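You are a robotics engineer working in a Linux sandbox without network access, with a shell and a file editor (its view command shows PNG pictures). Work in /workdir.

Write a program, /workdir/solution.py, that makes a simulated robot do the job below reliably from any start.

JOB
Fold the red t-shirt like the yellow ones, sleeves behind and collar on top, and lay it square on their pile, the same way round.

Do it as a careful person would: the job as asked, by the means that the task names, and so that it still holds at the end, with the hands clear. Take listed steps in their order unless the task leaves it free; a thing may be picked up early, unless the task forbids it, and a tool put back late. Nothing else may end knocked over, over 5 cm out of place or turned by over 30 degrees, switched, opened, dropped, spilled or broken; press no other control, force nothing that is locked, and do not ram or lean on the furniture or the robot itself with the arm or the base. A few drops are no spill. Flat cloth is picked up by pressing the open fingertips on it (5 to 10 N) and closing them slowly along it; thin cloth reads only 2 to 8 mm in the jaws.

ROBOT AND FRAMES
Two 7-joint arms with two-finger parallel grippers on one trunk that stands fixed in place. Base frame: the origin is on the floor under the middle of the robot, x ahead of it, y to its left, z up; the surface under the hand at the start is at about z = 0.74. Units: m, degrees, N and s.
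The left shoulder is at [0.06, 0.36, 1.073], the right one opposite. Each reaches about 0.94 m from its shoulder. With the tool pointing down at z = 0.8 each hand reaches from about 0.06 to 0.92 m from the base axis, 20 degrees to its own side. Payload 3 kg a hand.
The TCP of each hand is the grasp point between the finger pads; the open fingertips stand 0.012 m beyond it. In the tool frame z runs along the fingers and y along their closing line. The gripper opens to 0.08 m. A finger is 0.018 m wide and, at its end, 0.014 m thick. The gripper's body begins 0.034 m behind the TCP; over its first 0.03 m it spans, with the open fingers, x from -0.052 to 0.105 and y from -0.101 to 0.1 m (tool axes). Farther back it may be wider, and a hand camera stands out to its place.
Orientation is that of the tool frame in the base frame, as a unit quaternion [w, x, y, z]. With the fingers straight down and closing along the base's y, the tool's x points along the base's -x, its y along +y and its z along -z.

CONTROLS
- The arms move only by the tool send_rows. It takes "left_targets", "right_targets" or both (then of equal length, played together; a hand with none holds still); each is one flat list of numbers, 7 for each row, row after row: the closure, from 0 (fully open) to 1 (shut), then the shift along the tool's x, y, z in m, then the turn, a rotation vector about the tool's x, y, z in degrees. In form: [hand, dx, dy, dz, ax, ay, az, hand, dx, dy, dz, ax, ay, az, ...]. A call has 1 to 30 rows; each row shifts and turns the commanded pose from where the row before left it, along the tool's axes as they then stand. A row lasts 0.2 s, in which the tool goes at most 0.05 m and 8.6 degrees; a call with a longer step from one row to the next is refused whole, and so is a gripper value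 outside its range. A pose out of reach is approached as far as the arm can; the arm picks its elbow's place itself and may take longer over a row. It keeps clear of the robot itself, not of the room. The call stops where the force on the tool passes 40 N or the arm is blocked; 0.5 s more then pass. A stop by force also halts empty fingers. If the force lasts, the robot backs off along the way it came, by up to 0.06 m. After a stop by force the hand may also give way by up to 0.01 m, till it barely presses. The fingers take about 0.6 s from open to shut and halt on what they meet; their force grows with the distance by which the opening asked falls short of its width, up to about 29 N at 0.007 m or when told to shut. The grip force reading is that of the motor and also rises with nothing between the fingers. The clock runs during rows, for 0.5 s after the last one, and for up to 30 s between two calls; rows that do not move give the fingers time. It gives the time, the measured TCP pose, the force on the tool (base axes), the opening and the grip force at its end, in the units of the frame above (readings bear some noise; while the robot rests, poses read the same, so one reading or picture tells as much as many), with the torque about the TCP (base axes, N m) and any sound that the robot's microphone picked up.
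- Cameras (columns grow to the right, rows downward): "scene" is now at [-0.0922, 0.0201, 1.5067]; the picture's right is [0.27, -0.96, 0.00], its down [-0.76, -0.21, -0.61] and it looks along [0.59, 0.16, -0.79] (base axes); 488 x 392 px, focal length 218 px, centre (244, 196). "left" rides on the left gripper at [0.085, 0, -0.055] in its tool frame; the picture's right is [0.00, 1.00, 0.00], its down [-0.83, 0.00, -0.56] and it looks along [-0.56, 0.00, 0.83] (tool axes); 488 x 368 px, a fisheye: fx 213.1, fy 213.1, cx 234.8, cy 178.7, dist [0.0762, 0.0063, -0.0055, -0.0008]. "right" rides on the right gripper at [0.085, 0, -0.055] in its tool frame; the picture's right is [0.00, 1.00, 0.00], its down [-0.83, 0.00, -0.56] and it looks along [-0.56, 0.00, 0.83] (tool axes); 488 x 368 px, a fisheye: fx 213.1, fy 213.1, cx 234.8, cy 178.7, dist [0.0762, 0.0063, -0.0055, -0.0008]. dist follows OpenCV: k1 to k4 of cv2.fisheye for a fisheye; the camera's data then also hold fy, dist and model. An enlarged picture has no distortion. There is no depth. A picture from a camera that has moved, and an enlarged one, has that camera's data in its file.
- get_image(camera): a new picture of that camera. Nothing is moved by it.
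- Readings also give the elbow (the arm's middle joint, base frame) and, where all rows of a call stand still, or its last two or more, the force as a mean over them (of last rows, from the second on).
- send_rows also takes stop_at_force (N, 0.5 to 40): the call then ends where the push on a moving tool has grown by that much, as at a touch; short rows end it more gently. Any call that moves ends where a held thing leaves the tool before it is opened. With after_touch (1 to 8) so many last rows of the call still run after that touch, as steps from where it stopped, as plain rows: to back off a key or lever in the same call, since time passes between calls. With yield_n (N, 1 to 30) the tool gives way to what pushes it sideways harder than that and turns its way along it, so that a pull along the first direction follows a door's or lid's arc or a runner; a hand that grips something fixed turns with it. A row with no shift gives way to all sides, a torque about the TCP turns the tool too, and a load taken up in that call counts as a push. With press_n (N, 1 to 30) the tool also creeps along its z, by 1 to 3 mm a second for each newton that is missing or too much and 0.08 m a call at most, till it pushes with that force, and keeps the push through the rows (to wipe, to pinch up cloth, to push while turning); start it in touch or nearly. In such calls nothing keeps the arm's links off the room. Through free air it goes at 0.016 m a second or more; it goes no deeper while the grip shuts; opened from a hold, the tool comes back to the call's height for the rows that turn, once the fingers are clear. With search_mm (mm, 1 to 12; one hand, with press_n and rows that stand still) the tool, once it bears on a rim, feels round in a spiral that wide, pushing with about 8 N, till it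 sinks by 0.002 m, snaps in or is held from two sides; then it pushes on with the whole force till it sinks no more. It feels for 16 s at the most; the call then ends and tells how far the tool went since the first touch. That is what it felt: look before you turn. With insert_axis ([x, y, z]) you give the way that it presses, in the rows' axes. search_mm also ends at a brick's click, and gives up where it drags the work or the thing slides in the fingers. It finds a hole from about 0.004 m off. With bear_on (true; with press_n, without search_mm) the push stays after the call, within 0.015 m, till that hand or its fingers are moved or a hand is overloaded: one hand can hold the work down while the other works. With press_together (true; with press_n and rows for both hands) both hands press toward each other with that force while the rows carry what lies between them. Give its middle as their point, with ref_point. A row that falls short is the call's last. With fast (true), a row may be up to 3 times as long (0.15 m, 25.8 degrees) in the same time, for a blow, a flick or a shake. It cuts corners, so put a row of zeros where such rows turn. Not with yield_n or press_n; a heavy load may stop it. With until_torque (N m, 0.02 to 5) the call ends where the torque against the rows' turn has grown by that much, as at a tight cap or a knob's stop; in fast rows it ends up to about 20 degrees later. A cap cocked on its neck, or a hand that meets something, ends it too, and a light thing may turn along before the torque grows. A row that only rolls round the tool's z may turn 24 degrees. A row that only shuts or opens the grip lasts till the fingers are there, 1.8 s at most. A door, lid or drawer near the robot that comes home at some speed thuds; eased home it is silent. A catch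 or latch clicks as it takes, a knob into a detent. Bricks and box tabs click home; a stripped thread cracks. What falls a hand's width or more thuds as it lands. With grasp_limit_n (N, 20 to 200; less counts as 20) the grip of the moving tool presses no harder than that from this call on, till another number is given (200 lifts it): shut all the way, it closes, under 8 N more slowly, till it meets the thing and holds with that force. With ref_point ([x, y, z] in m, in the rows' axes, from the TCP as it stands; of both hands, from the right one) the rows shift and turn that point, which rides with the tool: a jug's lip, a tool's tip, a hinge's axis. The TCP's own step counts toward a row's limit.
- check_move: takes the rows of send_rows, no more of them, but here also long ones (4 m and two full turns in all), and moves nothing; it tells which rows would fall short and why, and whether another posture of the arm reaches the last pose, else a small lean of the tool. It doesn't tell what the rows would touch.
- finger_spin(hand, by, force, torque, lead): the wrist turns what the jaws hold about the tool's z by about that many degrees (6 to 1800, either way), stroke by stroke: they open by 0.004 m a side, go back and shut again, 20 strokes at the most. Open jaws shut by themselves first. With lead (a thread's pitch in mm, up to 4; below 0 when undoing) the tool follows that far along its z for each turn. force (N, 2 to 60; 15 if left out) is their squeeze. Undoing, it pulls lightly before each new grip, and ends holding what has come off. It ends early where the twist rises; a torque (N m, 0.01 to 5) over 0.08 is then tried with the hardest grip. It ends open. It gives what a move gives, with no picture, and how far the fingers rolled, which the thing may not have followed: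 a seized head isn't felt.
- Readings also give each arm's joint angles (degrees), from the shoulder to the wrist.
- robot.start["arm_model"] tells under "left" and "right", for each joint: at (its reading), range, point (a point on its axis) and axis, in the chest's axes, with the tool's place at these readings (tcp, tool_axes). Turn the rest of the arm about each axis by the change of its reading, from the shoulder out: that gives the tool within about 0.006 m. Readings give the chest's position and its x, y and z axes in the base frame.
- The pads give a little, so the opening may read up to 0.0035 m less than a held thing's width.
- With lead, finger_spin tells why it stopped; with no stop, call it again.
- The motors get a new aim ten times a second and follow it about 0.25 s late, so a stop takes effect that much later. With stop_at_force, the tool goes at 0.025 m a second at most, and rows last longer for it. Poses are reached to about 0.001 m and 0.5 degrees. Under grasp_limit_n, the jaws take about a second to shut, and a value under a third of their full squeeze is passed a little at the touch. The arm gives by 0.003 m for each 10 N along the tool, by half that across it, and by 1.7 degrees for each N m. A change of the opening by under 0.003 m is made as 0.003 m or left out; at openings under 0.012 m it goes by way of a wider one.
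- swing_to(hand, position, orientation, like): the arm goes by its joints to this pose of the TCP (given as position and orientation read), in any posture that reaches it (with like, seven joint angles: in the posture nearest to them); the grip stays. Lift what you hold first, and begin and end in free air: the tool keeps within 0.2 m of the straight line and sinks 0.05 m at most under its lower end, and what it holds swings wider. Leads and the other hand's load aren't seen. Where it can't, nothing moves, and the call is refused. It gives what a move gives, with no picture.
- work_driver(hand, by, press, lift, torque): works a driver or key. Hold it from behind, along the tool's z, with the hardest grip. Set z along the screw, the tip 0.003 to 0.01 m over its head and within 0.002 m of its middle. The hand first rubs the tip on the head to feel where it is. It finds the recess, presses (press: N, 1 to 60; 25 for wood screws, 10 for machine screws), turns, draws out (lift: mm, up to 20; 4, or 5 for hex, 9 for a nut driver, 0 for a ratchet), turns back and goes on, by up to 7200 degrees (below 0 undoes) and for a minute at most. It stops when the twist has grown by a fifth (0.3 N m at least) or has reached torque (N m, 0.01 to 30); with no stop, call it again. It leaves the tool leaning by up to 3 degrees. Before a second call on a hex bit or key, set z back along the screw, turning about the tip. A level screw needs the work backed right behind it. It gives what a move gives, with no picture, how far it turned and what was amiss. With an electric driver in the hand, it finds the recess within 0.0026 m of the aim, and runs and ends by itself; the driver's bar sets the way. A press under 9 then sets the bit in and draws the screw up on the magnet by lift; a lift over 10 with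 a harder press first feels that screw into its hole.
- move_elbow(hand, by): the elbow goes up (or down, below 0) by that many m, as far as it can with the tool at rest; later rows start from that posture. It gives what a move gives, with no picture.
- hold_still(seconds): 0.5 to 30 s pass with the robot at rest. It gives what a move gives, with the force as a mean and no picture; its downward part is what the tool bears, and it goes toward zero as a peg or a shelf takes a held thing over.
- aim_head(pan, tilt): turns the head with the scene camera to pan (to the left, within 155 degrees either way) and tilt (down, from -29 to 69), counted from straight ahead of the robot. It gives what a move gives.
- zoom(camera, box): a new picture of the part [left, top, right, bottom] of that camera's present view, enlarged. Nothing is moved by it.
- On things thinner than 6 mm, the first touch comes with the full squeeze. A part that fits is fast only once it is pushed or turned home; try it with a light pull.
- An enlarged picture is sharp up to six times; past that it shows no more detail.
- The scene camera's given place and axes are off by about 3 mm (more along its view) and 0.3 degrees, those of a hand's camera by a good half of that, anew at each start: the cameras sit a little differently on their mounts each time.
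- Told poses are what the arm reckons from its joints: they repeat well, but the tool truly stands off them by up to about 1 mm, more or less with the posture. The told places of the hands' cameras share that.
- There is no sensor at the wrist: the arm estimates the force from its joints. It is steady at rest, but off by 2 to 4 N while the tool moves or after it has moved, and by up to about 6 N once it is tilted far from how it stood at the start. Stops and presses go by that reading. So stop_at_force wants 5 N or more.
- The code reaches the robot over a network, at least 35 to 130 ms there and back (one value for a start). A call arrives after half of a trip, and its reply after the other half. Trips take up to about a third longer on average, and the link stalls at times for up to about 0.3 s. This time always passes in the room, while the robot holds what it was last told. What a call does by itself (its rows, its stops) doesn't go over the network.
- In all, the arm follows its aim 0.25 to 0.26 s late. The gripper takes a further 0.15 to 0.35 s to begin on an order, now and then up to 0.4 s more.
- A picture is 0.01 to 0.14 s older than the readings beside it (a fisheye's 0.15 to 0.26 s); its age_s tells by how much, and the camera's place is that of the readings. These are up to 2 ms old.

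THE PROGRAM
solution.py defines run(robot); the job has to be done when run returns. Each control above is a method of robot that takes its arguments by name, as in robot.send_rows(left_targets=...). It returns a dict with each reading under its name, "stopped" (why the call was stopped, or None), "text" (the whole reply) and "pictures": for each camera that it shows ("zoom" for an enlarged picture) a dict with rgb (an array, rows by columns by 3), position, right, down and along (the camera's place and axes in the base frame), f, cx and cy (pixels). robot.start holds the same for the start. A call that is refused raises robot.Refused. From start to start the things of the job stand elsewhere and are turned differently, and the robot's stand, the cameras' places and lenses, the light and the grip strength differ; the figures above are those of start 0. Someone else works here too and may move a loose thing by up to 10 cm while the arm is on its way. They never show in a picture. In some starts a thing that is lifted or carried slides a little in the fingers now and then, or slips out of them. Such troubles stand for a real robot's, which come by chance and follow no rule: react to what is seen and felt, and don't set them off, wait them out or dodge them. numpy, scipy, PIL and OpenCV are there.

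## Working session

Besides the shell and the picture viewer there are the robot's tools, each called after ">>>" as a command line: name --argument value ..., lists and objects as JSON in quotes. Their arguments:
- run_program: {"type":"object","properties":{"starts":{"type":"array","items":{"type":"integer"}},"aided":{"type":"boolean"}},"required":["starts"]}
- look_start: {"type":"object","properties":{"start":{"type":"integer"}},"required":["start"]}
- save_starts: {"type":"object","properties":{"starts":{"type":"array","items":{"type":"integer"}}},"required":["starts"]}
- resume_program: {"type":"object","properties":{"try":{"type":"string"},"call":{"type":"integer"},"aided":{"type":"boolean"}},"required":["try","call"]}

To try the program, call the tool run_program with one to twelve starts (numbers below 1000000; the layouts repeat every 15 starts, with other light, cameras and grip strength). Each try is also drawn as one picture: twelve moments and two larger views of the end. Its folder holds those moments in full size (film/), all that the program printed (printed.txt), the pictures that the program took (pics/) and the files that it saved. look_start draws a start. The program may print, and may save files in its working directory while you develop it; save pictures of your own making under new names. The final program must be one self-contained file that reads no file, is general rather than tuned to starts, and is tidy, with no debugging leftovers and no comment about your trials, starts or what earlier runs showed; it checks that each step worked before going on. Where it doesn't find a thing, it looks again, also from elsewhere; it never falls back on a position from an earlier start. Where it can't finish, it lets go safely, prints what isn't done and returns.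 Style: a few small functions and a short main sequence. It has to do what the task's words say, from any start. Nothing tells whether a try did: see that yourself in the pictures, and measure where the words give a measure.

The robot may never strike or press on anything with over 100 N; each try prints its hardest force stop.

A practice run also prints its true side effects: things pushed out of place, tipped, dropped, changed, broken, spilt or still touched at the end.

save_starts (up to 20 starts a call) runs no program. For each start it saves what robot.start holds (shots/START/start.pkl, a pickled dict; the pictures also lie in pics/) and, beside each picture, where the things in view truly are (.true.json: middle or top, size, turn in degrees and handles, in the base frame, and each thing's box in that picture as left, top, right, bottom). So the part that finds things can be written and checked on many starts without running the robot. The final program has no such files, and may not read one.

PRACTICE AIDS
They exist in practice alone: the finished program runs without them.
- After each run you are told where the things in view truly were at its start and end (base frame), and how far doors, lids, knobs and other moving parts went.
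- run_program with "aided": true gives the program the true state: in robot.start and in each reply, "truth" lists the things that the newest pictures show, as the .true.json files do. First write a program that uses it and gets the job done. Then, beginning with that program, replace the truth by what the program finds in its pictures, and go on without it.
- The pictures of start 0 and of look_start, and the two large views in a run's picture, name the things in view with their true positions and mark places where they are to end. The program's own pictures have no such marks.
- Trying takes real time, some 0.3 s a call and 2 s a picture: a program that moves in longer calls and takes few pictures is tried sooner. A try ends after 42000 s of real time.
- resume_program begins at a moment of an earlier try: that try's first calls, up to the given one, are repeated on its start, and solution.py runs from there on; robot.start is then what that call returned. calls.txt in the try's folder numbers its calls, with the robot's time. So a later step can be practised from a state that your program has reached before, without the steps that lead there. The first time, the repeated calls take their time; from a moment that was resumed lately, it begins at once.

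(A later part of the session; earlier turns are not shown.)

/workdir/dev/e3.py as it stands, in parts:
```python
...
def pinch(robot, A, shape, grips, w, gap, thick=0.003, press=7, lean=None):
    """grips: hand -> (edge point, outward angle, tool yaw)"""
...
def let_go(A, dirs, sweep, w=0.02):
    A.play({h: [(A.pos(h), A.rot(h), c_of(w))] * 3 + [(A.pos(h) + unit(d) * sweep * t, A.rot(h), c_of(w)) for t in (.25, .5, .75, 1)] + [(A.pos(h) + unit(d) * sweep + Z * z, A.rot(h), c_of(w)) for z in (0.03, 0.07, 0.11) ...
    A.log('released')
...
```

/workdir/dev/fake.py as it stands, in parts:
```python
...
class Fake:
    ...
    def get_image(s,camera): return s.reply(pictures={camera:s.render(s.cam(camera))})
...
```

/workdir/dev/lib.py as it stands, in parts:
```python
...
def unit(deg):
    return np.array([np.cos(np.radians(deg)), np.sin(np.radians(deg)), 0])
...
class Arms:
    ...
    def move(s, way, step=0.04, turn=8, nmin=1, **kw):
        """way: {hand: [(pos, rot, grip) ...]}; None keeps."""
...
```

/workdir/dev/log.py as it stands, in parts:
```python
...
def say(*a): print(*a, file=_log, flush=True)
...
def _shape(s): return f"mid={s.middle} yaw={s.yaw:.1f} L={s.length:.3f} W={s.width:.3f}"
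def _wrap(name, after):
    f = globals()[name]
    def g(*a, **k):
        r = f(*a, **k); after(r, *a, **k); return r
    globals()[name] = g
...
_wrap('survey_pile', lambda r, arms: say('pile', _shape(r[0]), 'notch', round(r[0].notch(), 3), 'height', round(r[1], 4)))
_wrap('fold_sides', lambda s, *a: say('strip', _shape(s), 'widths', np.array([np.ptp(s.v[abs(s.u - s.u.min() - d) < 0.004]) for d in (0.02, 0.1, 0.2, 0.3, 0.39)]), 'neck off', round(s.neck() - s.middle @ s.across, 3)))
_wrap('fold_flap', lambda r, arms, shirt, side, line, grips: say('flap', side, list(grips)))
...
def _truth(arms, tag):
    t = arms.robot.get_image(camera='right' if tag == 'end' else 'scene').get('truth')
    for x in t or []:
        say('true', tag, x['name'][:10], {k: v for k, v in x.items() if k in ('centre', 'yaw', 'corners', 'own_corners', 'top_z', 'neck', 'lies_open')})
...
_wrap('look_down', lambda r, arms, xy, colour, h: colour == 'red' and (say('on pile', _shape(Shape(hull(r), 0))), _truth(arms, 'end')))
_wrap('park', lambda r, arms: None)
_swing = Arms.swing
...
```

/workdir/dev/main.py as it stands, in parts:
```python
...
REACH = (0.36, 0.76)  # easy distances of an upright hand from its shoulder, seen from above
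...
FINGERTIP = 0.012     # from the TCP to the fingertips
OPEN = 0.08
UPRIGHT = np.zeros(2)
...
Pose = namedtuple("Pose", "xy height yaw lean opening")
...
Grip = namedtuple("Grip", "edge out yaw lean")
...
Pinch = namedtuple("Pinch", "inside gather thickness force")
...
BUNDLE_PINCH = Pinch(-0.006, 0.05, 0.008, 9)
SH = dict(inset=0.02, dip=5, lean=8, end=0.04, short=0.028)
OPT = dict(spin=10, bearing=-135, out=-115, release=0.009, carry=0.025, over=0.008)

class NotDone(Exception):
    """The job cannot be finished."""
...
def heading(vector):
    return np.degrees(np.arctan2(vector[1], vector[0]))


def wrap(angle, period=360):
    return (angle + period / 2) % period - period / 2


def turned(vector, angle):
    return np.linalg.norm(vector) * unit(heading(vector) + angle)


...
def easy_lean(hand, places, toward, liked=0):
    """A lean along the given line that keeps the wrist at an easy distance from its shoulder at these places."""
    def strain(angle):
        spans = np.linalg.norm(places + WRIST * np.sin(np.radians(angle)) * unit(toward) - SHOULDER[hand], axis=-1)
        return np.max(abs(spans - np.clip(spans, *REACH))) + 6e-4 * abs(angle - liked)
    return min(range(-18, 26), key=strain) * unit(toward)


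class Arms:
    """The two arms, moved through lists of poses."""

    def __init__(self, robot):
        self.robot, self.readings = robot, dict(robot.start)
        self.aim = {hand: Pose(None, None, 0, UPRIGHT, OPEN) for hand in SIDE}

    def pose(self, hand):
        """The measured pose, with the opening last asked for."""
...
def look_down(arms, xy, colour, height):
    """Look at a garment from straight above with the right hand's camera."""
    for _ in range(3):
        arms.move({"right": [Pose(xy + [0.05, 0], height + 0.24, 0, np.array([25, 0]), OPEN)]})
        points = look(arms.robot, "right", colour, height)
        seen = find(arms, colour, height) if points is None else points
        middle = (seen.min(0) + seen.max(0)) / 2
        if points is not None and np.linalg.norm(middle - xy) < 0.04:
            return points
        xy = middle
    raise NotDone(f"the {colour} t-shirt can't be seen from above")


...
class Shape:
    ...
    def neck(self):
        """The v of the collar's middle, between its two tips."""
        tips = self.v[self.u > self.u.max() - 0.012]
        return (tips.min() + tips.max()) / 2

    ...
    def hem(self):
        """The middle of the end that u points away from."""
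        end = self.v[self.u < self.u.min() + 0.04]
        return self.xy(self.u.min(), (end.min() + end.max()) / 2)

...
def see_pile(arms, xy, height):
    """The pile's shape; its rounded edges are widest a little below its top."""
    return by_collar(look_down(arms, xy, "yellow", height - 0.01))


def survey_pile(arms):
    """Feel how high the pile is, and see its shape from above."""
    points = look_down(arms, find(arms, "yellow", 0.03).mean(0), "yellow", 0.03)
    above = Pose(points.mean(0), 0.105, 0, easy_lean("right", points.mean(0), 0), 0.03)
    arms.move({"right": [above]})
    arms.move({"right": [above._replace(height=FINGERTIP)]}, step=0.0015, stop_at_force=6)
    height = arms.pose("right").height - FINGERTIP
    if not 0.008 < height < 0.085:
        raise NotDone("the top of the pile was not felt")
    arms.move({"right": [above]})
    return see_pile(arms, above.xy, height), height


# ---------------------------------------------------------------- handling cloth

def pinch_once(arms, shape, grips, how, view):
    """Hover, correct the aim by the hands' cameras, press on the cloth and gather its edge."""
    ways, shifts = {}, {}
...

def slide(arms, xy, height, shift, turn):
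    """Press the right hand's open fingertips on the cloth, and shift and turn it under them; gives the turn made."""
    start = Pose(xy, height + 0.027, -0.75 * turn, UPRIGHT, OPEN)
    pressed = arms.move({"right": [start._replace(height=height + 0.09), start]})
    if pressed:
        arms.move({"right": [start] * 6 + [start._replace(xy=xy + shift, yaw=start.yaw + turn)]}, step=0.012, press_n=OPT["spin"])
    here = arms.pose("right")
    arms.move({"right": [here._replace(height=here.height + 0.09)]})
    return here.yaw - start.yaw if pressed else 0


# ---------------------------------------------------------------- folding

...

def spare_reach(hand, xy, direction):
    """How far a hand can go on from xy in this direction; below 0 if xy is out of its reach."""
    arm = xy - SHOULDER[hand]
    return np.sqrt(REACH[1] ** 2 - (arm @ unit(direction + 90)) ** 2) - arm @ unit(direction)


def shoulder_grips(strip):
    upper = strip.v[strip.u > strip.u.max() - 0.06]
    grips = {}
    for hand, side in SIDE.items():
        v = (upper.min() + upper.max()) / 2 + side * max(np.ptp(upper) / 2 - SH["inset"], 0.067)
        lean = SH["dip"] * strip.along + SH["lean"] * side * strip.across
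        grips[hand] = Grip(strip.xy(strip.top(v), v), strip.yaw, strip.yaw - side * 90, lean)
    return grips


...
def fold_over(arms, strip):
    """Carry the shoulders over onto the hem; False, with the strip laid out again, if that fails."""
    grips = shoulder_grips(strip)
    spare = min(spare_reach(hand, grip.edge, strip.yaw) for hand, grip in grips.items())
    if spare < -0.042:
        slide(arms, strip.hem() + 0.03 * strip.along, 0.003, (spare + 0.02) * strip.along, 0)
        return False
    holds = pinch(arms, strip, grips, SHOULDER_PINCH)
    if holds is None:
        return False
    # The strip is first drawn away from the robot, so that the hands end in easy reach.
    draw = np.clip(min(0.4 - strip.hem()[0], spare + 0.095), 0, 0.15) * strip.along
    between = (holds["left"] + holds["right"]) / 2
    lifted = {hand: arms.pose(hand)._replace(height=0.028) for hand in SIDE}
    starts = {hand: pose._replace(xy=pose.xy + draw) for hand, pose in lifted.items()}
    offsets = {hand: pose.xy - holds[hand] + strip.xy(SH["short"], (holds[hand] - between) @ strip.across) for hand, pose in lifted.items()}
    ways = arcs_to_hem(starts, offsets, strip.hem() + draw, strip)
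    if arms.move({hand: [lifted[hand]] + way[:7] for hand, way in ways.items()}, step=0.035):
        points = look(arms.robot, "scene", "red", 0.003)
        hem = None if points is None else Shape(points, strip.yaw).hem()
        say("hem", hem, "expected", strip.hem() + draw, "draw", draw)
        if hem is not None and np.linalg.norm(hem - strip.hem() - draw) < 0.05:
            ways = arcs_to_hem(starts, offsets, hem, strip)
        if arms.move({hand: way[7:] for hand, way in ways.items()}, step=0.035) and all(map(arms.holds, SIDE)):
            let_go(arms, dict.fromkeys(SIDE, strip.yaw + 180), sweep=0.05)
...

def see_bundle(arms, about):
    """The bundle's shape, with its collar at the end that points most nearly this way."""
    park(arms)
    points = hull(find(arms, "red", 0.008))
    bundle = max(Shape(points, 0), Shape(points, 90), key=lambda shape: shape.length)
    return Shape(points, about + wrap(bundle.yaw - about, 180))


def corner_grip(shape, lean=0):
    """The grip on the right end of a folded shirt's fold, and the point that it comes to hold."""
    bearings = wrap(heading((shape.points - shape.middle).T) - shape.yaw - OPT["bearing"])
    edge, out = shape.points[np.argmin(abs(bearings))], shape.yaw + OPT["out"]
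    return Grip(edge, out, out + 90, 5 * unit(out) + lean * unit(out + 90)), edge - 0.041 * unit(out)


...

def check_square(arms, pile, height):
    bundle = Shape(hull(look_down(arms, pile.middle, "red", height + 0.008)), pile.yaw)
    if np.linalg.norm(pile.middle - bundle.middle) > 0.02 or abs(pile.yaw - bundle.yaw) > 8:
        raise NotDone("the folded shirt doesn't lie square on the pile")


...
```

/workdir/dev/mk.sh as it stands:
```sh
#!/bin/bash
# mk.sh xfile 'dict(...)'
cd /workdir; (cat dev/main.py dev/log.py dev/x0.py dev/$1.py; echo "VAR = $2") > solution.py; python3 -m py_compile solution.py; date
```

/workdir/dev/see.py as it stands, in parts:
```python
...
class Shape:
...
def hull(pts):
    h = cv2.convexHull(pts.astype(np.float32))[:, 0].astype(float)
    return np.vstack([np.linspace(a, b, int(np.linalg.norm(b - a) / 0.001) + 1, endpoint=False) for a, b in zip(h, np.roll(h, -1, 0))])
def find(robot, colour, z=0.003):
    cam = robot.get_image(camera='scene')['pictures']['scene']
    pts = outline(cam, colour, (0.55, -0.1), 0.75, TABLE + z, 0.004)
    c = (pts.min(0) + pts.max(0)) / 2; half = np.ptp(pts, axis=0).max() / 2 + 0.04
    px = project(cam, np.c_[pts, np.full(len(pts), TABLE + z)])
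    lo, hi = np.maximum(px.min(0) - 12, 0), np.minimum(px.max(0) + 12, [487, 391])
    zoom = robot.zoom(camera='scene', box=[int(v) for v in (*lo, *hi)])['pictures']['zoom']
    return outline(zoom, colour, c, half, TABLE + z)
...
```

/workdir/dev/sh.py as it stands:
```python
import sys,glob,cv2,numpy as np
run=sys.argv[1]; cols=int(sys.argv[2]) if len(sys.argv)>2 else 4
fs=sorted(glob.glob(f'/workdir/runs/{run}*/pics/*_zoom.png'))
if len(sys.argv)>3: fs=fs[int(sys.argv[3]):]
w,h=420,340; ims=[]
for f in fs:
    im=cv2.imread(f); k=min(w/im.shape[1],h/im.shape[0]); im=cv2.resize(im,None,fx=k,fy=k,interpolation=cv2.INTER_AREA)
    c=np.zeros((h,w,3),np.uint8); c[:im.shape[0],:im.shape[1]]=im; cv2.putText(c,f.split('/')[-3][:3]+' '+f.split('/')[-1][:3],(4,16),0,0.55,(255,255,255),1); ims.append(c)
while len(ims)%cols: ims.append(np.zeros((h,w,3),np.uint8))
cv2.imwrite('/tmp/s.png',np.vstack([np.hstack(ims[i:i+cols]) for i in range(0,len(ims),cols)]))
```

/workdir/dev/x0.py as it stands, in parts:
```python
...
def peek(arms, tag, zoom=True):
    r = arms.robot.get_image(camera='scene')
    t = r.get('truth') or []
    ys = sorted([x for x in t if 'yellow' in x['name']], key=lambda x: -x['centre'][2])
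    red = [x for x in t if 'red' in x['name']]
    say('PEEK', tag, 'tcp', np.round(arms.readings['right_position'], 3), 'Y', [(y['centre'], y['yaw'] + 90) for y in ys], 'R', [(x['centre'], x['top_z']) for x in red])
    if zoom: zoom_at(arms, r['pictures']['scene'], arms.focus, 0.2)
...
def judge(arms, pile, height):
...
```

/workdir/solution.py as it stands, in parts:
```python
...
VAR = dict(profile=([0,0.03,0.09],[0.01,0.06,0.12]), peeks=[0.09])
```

View /tmp/s.png

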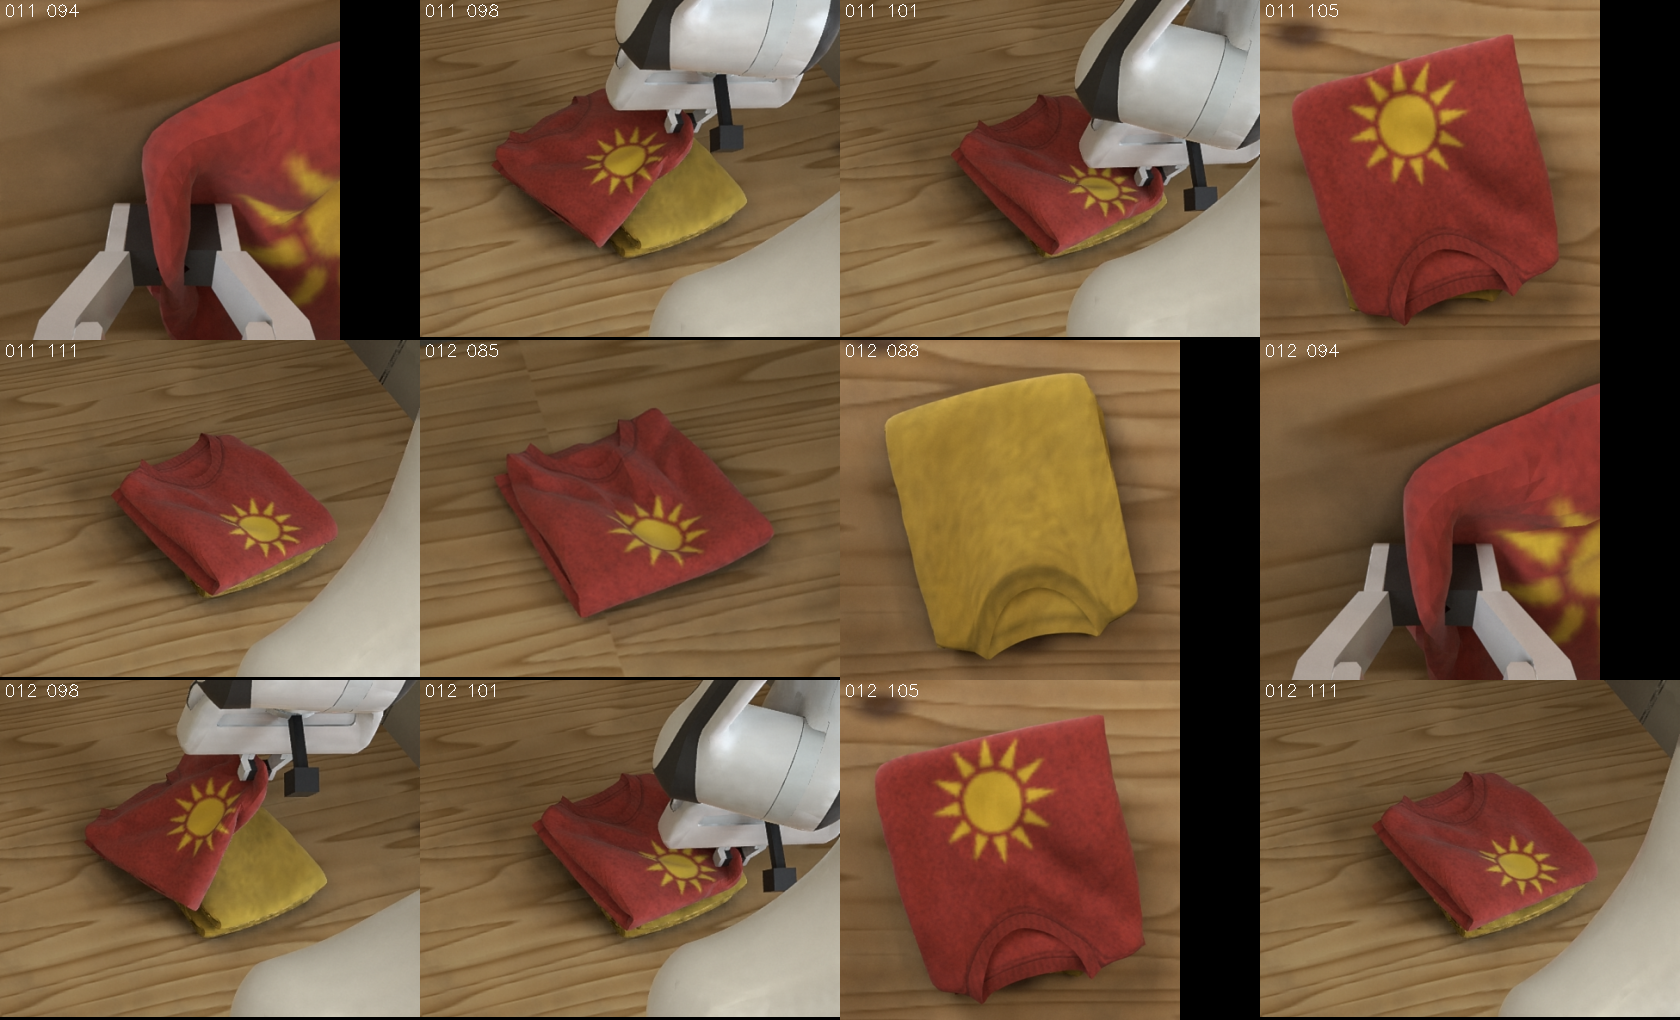

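```bash
cd /workdir; cat > dev/x3.py <<'EOF'
def run(robot):
    arms = Arms(robot); height = 0.04
    bundle = Shape(hull(find(arms, 'red', 0.008)), 13)
    pile = see_pile(arms, np.array([0.458, -0.485]), height); arms.focus = pile.middle + [0.03, 0.03]
    OPT.update(bearing=-135, out=-115, over=0.0); OPT.update(VAR); say('VAR', VAR)
    there, landing = corner_grip(pile); grip, held = corner_grip(bundle, 0)
    holds = pinch(arms, bundle, {"right": grip}, BUNDLE_PINCH, view=0.12)
    start, lever = arms.pose("right"), holds["right"] - bundle.middle
    turn = pile.yaw - bundle.yaw; end = pile.middle + turned(lever, turn); d = unit(heading(lever) + turn); top = VAR['top']
    L = 0.25
    up = [start._replace(xy=start.xy - VAR['back'] * (1 - np.cos(t)) * unit(heading(lever)), height=start.height + (top - start.height) * np.sin(t)) for t in np.linspace(0, np.pi / 2, 7)[1:]]
    arms.move({'right': up}, step=0.035); arms.focus = up[-1].xy; peek(arms, 'hung')
    over = Pose(end - VAR['run'] * d, top, start.yaw + turn, turned(start.lean, turn), 0)
    mid = Pose((over.xy + up[-1].xy) / 2, top, start.yaw + 80, turned(start.lean, 80), 0)
    arms.move({'right': [mid, over]}, step=0.035); arms.focus = pile.middle + [0.05, 0.05]; peek(arms, 'over')
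    way = [over._replace(xy=end - left * d, height=start.height + height + np.interp(left, [0, 0.03, 0.09, 0.18, VAR['run']], [0.01, 0.06, 0.125, 0.2, top - start.height - height])) for left in (0.18, 0.13, 0.09, 0.06, 0.03, 0)]
    arms.move({'right': way[:2]}, step=0.025); peek(arms, 'half')
    arms.move({'right': way[2:]}, step=0.025); peek(arms, 'down')
    let_go(arms, {"right": there.out}, 0.03, 0.045)
    judge(arms, pile, height); arms.move({'right': [arms.pose('right')._replace(xy=pile.middle + [0.15, 0.1])]}); peek(arms, 'end')
EOF
dev/mk.sh x3 "dict(top=0.32, back=0.12, run=0.30)"
```

```text
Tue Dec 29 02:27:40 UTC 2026
```

>>> resume_program --try "009_start43" --call 65 --aided true

```text
start 43: the program ran to its end; ended at 138 s after 31 calls; force stops 0; side effects: none; picture: runs/013_start43/film.png
truly, at the start (base frame, m): small red t-shirt middle [0.479, -0.087, 0.742], its own corners (two of the hem, then the upper outer ends) [[0.24, -0.242, 0.742], [0.256, 0.09, 0.742], [0.606, 0.159, 0.743], [0.582, -0.345, 0.743]], the middle of its top edge [0.682, -0.097, 0.742], 100% lying open; folded yellow t-shirt middle [0.463, -0.485, 0.771], turned -78.0 degrees; folded yellow t-shirt middle [0.473, -0.473, 0.75], turned -80.0 degrees
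truly, at the end (base frame, m): small red t-shirt middle [0.465, -0.463, 0.79], its own corners (two of the hem, then the upper outer ends) [[0.57, -0.371, 0.742], [0.537, -0.476, 0.808], [0.489, -0.452, 0.799], [0.539, -0.297, 0.741]], the middle of its top edge [0.554, -0.468, 0.815], 32% lying open; folded yellow t-shirt middle [0.463, -0.485, 0.771], turned -78.0 degrees; folded yellow t-shirt middle [0.473, -0.473, 0.75], turned -80.0 degrees
```

```bash
cd /workdir; for d in runs/013*; do echo $d; grep -E "^(VAR|PEEK|JUDGE|EXTENT|pinch)|FAILED" $d/log.txt | cut -c1-260; done; python3 dev/sh.py '013' 4 2
```

```text
runs/013_start43
VAR {'top': 0.32, 'back': 0.12, 'run': 0.3}
pinch (-0.006, 0.05, 0.008, 9) {'right': (6.8, 22, [-1.0, -5.0])} 
PEEK hung tcp [ 0.734 -0.18   1.054] Y [] R [([0.742, -0.168, 0.916], 1.068)]
PEEK over tcp [ 0.583 -0.33   1.06 ] Y [([0.463, -0.485, 0.771], 12.0), ([0.473, -0.473, 0.75], 10.0)] R [([0.589, -0.321, 0.92], 1.074)]
PEEK half tcp [ 0.476 -0.462  0.957] Y [([0.463, -0.485, 0.771], 12.0), ([0.473, -0.473, 0.75], 10.0)] R [([0.5, -0.418, 0.835], 0.971)]
PEEK down tcp [ 0.397 -0.564  0.809] Y [([0.463, -0.485, 0.771], 12.0), ([0.473, -0.473, 0.75], 10.0)] R [([0.464, -0.463, 0.791], 0.837)]
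JUDGE centre [[7, 21, 8]] corners [[-109, -80, 9], [76, -64, 0], [108, 178, -40], [9, 173, -36]] neck [[93, -2, 33]] own [[128, 89, -40], [74, -7, 26], [32, 27, 17], [113, 168, -41]] top 0.836 {'lies_open': 0.32}
EXTENT u -117.0 118.0 v -92.0 160.0 (pile +-114, +-94) yellow moved [ 4. -0.] red yaw -17.2
PEEK end tcp [ 0.609 -0.384  1.029] Y [([0.463, -0.485, 0.771], 12.0), ([0.473, -0.473, 0.75], 10.0)] R [([0.465, -0.463, 0.79], 0.836)]
```

View /tmp/s.png

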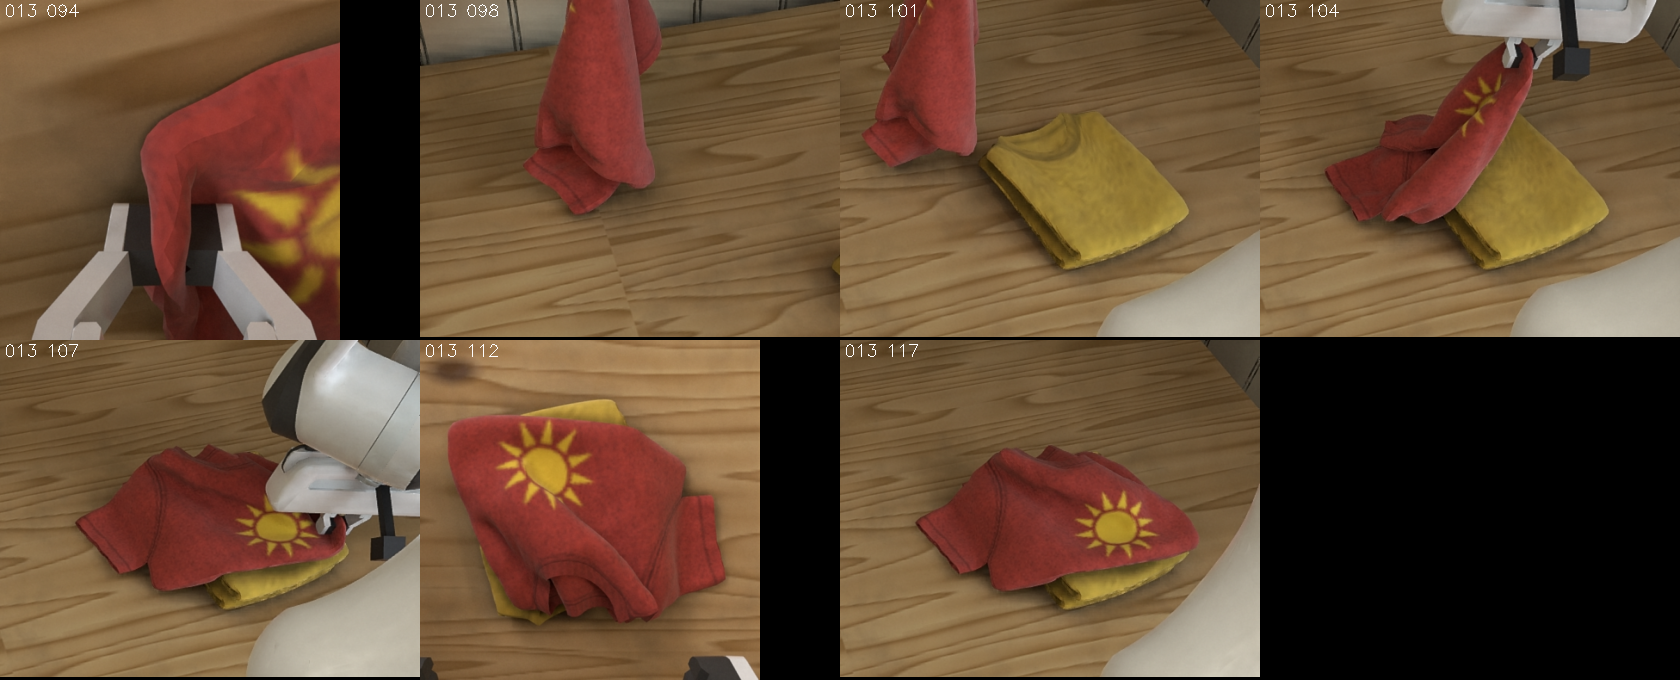

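```bash
cd /workdir; cp dev/main.py dev/main_009.py; python3 - <<'EOF'
s=open('dev/main.py').read()
def rep(a,b):
    global s
    assert s.count(a)==1,(s.count(a),a); s=s.replace(a,b)
rep('''SH = dict(inset=0.02, dip=5, lean=8, end=0.04, short=0.028)
OPT = dict(spin=10, bearing=-135, out=-115, release=0.009, carry=0.025, over=0.008)''',
'''SH = dict(inset=0.02, dip=5, lean=5, end=0.04, past=0.01, aside=-0.01)
OPT = dict(spin=10, bearing=-135, out=-115, carry=0.09, axle=0.04, over=(0.0, -0.004))''')
# spare_reach moves up
sp=s[s.index('def spare_reach'):s.index('def shoulder_grips')]
s=s.replace(sp,'')
rep('class Arms:', sp.replace('np.sqrt(REACH[1] ** 2 - (arm @ unit(direction + 90)) ** 2)','np.sqrt(max(REACH[1] ** 2 - (arm @ unit(direction + 90)) ** 2, 0))')+'class Arms:')
rep('''    """Look at a garment from straight above with the right hand's camera."""
    for _ in range(3):
        arms.move({"right": [Pose(xy + [0.05, 0], height + 0.24, 0, np.array([25, 0]), OPEN)]})
''','''    """Look at a garment with the right hand's camera, from as nearly above it as the arm reaches."""
    for _ in range(3):
        spare = spare_reach("right", xy, 0)
        share = np.clip(spare / 0.14, 0, 1)
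        view = Pose(xy + [min(spare, 0.08 * share - 0.03), 0], height + 0.24, 0, np.array([25 * share, 0]), OPEN)
        arms.move({"right": [view]})
''')
a=s.index('def survey_pile'); b=s.index('# ---------------------------------------------------------------- handling cloth')
s=s[:a]+'''def survey_pile(arms):
    """Feel how high the pile is, and see its shape from above."""
    xy = find(arms, "yellow", 0.03).mean(0)
    for _ in range(3):
        xy = look_down(arms, xy, "yellow", 0.03).mean(0)
        above = Pose(xy, 0.105, 0, easy_lean("right", xy, 0), 0.03)
        arms.move({"right": [above]})
        arms.move({"right": [above._replace(height=FINGERTIP)]}, step=0.0015, stop_at_force=6)
        height = arms.pose("right").height - FINGERTIP
        arms.move({"right": [above]})
        pile = see_pile(arms, xy, height)
        if 0.008 < height < 0.085 and np.linalg.norm(pile.middle - xy) < 0.05:
            return pile, height
    raise NotDone("the top of the pile was not felt")


'''+s[b:]
a=s.index('def slide('); b=s.index('# ---------------------------------------------------------------- folding')
s=s[:a]+'''def slide(arms, places, height, turn):
    """Press the right hand's open fingertips on the cloth and take it through these places; gives the turn made."""
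    yaws = np.linspace(-0.75 * turn, 0.25 * turn, len(places))
    way = [Pose(xy, height + 0.027, yaw, UPRIGHT, OPEN) for xy, yaw in zip(places, yaws)]
    pressed = arms.move({"right": [way[0]._replace(height=height + 0.09), way[0]]})
    if pressed:
        arms.move({"right": way[:1] * 5 + way}, step=0.014, press_n=OPT["spin"])
    here = arms.pose("right")
    arms.move({"right": [here._replace(height=here.height + 0.09)]})
    return here.yaw - yaws[0] if pressed else 0


'''+s[b:]
rep('''        slide(arms, strip.hem() + 0.03 * strip.along, 0.003, (spare + 0.02) * strip.along, 0)''',
'''        slide(arms, [strip.hem() + u * strip.along for u in (0.03, 0.05 + spare)], 0.003, 0)''')
rep('''    between = (holds["left"] + holds["right"]) / 2
''','''    between = (grips["left"].edge + grips["right"].edge) / 2
''')
rep('''    offsets = {hand: pose.xy - holds[hand] + strip.xy(SH["short"], (holds[hand] - between) @ strip.across) for hand, pose in lifted.items()}
''','''    offsets = {hand: pose.xy - between + strip.xy(2 * (between - holds[hand]) @ strip.along - SH["past"], SH["aside"])
               for hand, pose in lifted.items()}
''')
a=s.index('def see_bundle'); b=s.index('def check_square')
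s=s[:a]+'''def see_bundle(arms, xy, about):
    """The bundle's shape, with its collar at the end that points most nearly this way."""
    points = hull(look_down(arms, xy, "red", 0.012))
    return Shape(points, about)


def corner_grip(shape, lean=0):
    """The grip on the right end of a folded shirt's fold, and the point that it comes to hold."""
    bearings = wrap(heading((shape.points - shape.middle).T) - shape.yaw - OPT["bearing"])
    edge, out = shape.points[np.argmin(abs(bearings))], shape.yaw + OPT["out"]
    return Grip(edge, out, out + 90, 5 * unit(out) + lean * unit(out + 90)), edge - 0.041 * unit(out)


def staging(pile):
    """The place and heading from which the bundle is towed: in line with the pile's diagonal, as far as reach allows."""
    line = heading(pile.middle - corner_grip(pile)[1])
    for swing in range(70):
        spot = pile.middle + 0.32 * unit(line + swing)
        if spare_reach("right", spot, 0) > -0.01:
            break
    return spot, pile.yaw + 2 * swing


def round_pile(start, end, pile):
    """Places from start to end that keep their distance from the pile."""
    a, b = start - pile.middle, end - pile.middle
    return [pile.middle + np.linalg.norm(a + t * (b - a) if False else (1 - t) * np.linalg.norm(a) + t * np.linalg.norm(b))
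            * unit(heading(a) + t * wrap(heading(b) - heading(a))) for t in np.linspace(0, 1, 4)]


def cart_track(bundle, pile, lead):
    """The middles and turns that bring the bundle onto the pile; it trails like a cart with an axle behind its middle."""
    last = lead + pile.yaw - bundle.yaw
    start, end = bundle.middle - OPT["axle"] * unit(lead), pile.middle + pile.xy(*OPT["over"]) - OPT["axle"] * unit(last)
    span, t = 0.75 * np.linalg.norm(end - start), np.linspace(0, 1, 17)[:, None]
    bend = end - span / 3 * unit(last)
    curve = (1 - t) ** 2 * ((1 + 2 * t) * start + t * span * unit(lead)) + t ** 2 * ((3 - 2 * t) * bend - (1 - t) * span * unit(last))
    axle = np.vstack([curve, np.linspace(bend, end, 6)[1:]])
    headings = np.r_[lead, heading(np.gradient(axle, axis=0)[1:].T)]
    return [(xy + OPT["axle"] * unit(angle), wrap(angle - lead)) for xy, angle in zip(axle, headings)]


def tow(arms, bundle, pile, height):
    """Tow the bundle by its corner up onto the pile; False if it was lost on the way."""
    there, landing = corner_grip(pile)
    lean = easy_lean("right", np.array([landing, landing + 0.045 * unit(there.out)]), there.yaw) @ unit(there.yaw)
    grip, held = corner_grip(bundle, lean)
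    floor = height * (cv2.pointPolygonTest(pile.points.astype(np.float32), tuple(held), False) > 0)
    holds = pinch(arms, bundle, {"right": grip}, BUNDLE_PINCH._replace(thickness=BUNDLE_PINCH.thickness + floor), view=0.12)
    if holds is None:
        return False
    start, lever = arms.pose("right"), holds["right"] - bundle.middle
    way, track = [], cart_track(bundle, pile, heading(lever))
    for share, (middle, turn) in zip(np.linspace(0, 1, len(track)), track):
        xy = middle + turned(lever, turn) + (1 - share) * (start.xy - holds["right"])
        # Held high, the bundle doesn't drag the pile along; held higher, its sleeves would fall out.
        over_pile = np.interp(np.linalg.norm(track[-1][0] - middle), [0, 0.03, 0.08], [0.01, 0.05, OPT["carry"]])
        gone = np.linalg.norm(xy - start.xy)
        rise = min(0.02 + gone, 0.045 + 0.45 * gone, height - floor + over_pile)
        tilt = (1 - share) * start.lean + share * lean * unit(grip.yaw)
        way.append(Pose(xy, start.height + rise, start.yaw + turn, turned(tilt, turn), 0))
    arrived = arms.move({"right": way}, step=0.03) and arms.holds("right")
    let_go(arms, {"right": there.out}, 0.03, 0.045 if arrived else 0)
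    return arrived


def put_on_pile(arms, bundle, pile, height):
    """Turn the bundle round beside the pile and tow it up; gives the pile's shape as last seen."""
    for _ in range(6):
        apart = np.linalg.norm(bundle.middle - pile.middle) > 0.26
        if apart:
            pile = see_pile(arms, pile.middle, height)
        spot, yaw = staging(pile)
        turn = wrap(yaw - bundle.yaw + 90) - 90
        if apart and (abs(turn) > 20 or np.linalg.norm(spot - bundle.middle) > 0.06):
            about = bundle.yaw + slide(arms, round_pile(bundle.middle, spot, pile), 0.008, turn)
        elif tow(arms, bundle, pile, height):
            return pile
        else:
            about = bundle.yaw + wrap(pile.yaw - bundle.yaw) / 2
        bundle = see_bundle(arms, arms.pose("right").xy, about)
    raise NotDone("the folded shirt is not on the pile")


'''+s[b:]
rep('''    return [pile.middle + np.linalg.norm(a + t * (b - a) if False else (1 - t) * np.linalg.norm(a) + t * np.linalg.norm(b))
            * unit(heading(a) + t * wrap(heading(b) - heading(a))) for t in np.linspace(0, 1, 4)]''',
'''    rays = np.linspace(a, b, 4)
    return [pile.middle + max(np.linalg.norm(ray), np.linalg.norm(b)) * unit(heading(ray)) for ray in rays]''')
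open('dev/main.py','w').write(s)

l=open('dev/log.py').read()
a=l.index("_wrap('fold_sides'"); b=l.index("_wrap('park'")
l=l[:a]+'''def _truth(arms, tag, camera='scene'):
    t = arms.robot.get_image(camera=camera).get('truth')
    for x in t or []:
        if 'shirt' in x['name']: say('true', tag, x['name'][:10], {k: v for k, v in x.items() if k in ('centre', 'yaw', 'corners', 'own_corners', 'top_z', 'neck', 'lies_open')})
_look_down = look_down
_wrap('fold_sides', lambda s, arms, w: (say('strip', _shape(s), 'widths', np.array([np.ptp(s.v[abs(s.u - s.u.min() - d) < 0.004]) for d in (0.02, 0.1, 0.2, 0.3, 0.39)]), 'neck off', round(s.neck() - s.middle @ s.across, 3)), _truth(arms, 'strip')))
_wrap('fold_flap', lambda r, arms, shirt, side, line, grips: say('flap', side, list(grips)))
_wrap('fold_over', lambda r, *a: say('fold_over', r))
_wrap('fold_in_half', lambda s, arms, *a: (say('bundle', _shape(s), 'from above', _shape(Shape(hull(_look_down(arms, s.middle, 'red', 0.012)), s.yaw))), _truth(arms, 'folded', 'right')))
_wrap('tow', lambda r, arms, b, p, h: say('towed', r, 'from', _shape(b), 'to', _shape(p)))
_wrap('slide', lambda r, arms, places, h, turn: say('slid', places[0], 'to', places[-1], round(turn, 1), 'made', round(r, 1)))
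_wrap('see_bundle', lambda s, arms, xy, about: (say('staged', _shape(s), 'about', round(about)), _truth(arms, 'staged', 'right')))
def _end(r, arms, xy, colour, h):
    if colour == 'red' and h > 0.03:
        say('on pile', _shape(Shape(hull(r), 0))); np.save('end.npy', r); _truth(arms, 'end', 'right')
_wrap('look_down', _end)
'''+l[b:]
open('dev/log.py','w').write(l)
EOF
cat > dev/v7.py <<'EOF'
def vary(n):
    global SHOULDER_PINCH
    S = [(0.006, 0.034, 0.005, 7), (0.004, 0.044, 0.005, 8), (0.0, 0.04, 0.005, 10), (0.010, 0.044, 0.005, 10)]
    s = {0: 0, 14: 1, 11: 2, 10: 3, 2: 0, 4: 1, 9: 2, 5: 3, 7: 1, 3: 2, 12: 3}.get(n, 0)
    SHOULDER_PINCH = Pinch(*S[s])
    say('variant', s, SHOULDER_PINCH, SH, OPT)
EOF
cat dev/main.py dev/log.py dev/v7.py > solution.py; python3 dev/fake.py 0 1 2 3 4 5 6 7 8 9 10 11 12 13 14;  python3 dev/fake.py -v 0 | cut -c1-200 | grep -v ^true
```

```text
== 0 time 118 calls 87 stage 4 0X-gap:0.15 1X-gap:0.12 2X-gap:0.14 2r-open:0.79 2r-shut:0.77 end off [-0.    -0.003] 0.2
== 1 time 117 calls 86 stage 4 0X-gap:0.13 1X-gap:0.15 end off [ 0.    -0.001] 0.7
== 2 time 117 calls 86 stage 4 0X-gap:0.15 1X-gap:0.12 2X-gap:0.14 end off [ 0.001 -0.003] 0.0
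== 3 time 117 calls 86 stage 4 1X-gap:0.13 2X-gap:0.15 end off [ 0.002 -0.004] -0.2
== 4 time 120 calls 87 stage 4 0X-gap:0.11 1X-gap:0.13 end off [ 0.002 -0.003] -0.1
== 5 time 118 calls 87 stage 4 1X-gap:0.12 2X-gap:0.14 end off [ 0.001 -0.003] 0.1
== 6 time 127 calls 93 stage 4 0X-gap:0.15 1X-gap:0.11 2X-gap:0.13 end off [ 0.    -0.002] 0.5
== 7 time 118 calls 86 stage 4 1X-gap:0.08 2X-gap:0.10 2r-open:0.78 end off [ 0.002 -0.003] -0.1
== 8 time 118 calls 86 stage 4 1X-gap:0.13 end off [ 0.002 -0.003] -0.1
== 9 time 116 calls 86 stage 4 1X-gap:0.13 2X-gap:0.14 end off [ 0.003 -0.003] 0.1
== 10 time 119 calls 87 stage 4 0X-gap:0.13 1X-gap:0.15 3r-open:0.32 end off [-0.    -0.001] 1.0
== 11 time 123 calls 87 stage 4 0X-gap:0.13 1X-gap:0.14 end off [-0.001 -0.002] 1.1
== 12 time 128 calls 93 stage 4 0X-gap:0.11 1X-gap:0.11 2X-gap:0.13 end off [ 0.001 -0.004] 0.1
== 13 time 117 calls 86 stage 4 2r-open:0.33 end off [ 0.002 -0.004] 0.1
== 14 time 119 calls 87 stage 4 0X-gap:0.13 end off [-0.    -0.004] 0.0
== 0 time 118 calls 87 stage 4 0X-gap:0.15 1X-gap:0.12 2X-gap:0.14 2r-open:0.79 2r-shut:0.77 end off [-0.    -0.003] 0.2
layout 0 [([0.556, -0.37, 0.771], -15.0), ([0.566, -0.37, 0.75], -17.0)]
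variant 0 Pinch(inside=0.006, gather=0.034, thickness=0.005, force=7) {'inset': 0.02, 'dip': 5, 'lean': 5, 'end': 0.04, 'past': 0.01, 'aside': -0.01} {'spin': 10, 'bearing': -135, 'out': -115, 'carry'
pile mid=[ 0.5559 -0.3698] yaw=-14.9 L=0.234 W=0.188 notch 0.013 height 0.042
shift [0. 0.]
shift [0. 0.]
pinch (0.006, 0.033, 0.003, 7) {'left': (3.0, 25, [6.0, 5.0]), 'right': (3.0, 25, [0.0, 0.0])} 
flap 1 ['left', 'right']
shift [0. 0.]
shift [0. 0.]
pinch (0.006, 0.033, 0.003, 7) {'right': (3.0, 25, [7.0, -3.0]), 'left': (3.0, 25, [0.0, 0.0])} 
flap -1 ['right', 'left']
strip mid=[0.5292 0.088 ] yaw=7.2 L=0.448 W=0.181 widths [0.1801 0.1799 0.1806 0.18   0.1802] neck off -0.001
shift [0.    0.002]
shift [-0.001 -0.002]
pinch (0.006, 0.034, 0.005, 7) {'left': (3.0, 25, [4.0, 6.0]), 'right': (3.0, 25, [6.0, -4.0])} 
hem [0.3068 0.0599] expected [0.3612 0.0667] draw [0.0544 0.0068]
fold_over True
bundle mid=[0.4731 0.0708] yaw=187.0 L=0.227 W=0.181 from above mid=[0.4734 0.071 ] yaw=187.2 L=0.224 W=0.179
slid [0.4731 0.0708] to [ 0.8054 -0.1702] -168.0 made -168.0
staged mid=[ 0.8037 -0.1701] yaw=19.0 L=0.224 W=0.179 about 19
shift [ 0.001 -0.001]
pinch (-0.006, 0.05, np.float64(0.008), 9) {'right': (3.0, 25, [-1.0, -5.0])} 
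towed True from mid=[ 0.8037 -0.1701] yaw=19.0 L=0.224 W=0.179 to mid=[ 0.5555 -0.3699] yaw=-14.9 L=0.234 W=0.188
on pile mid=[ 0.5548 -0.3735] yaw=-14.6 L=0.226 W=0.181
```

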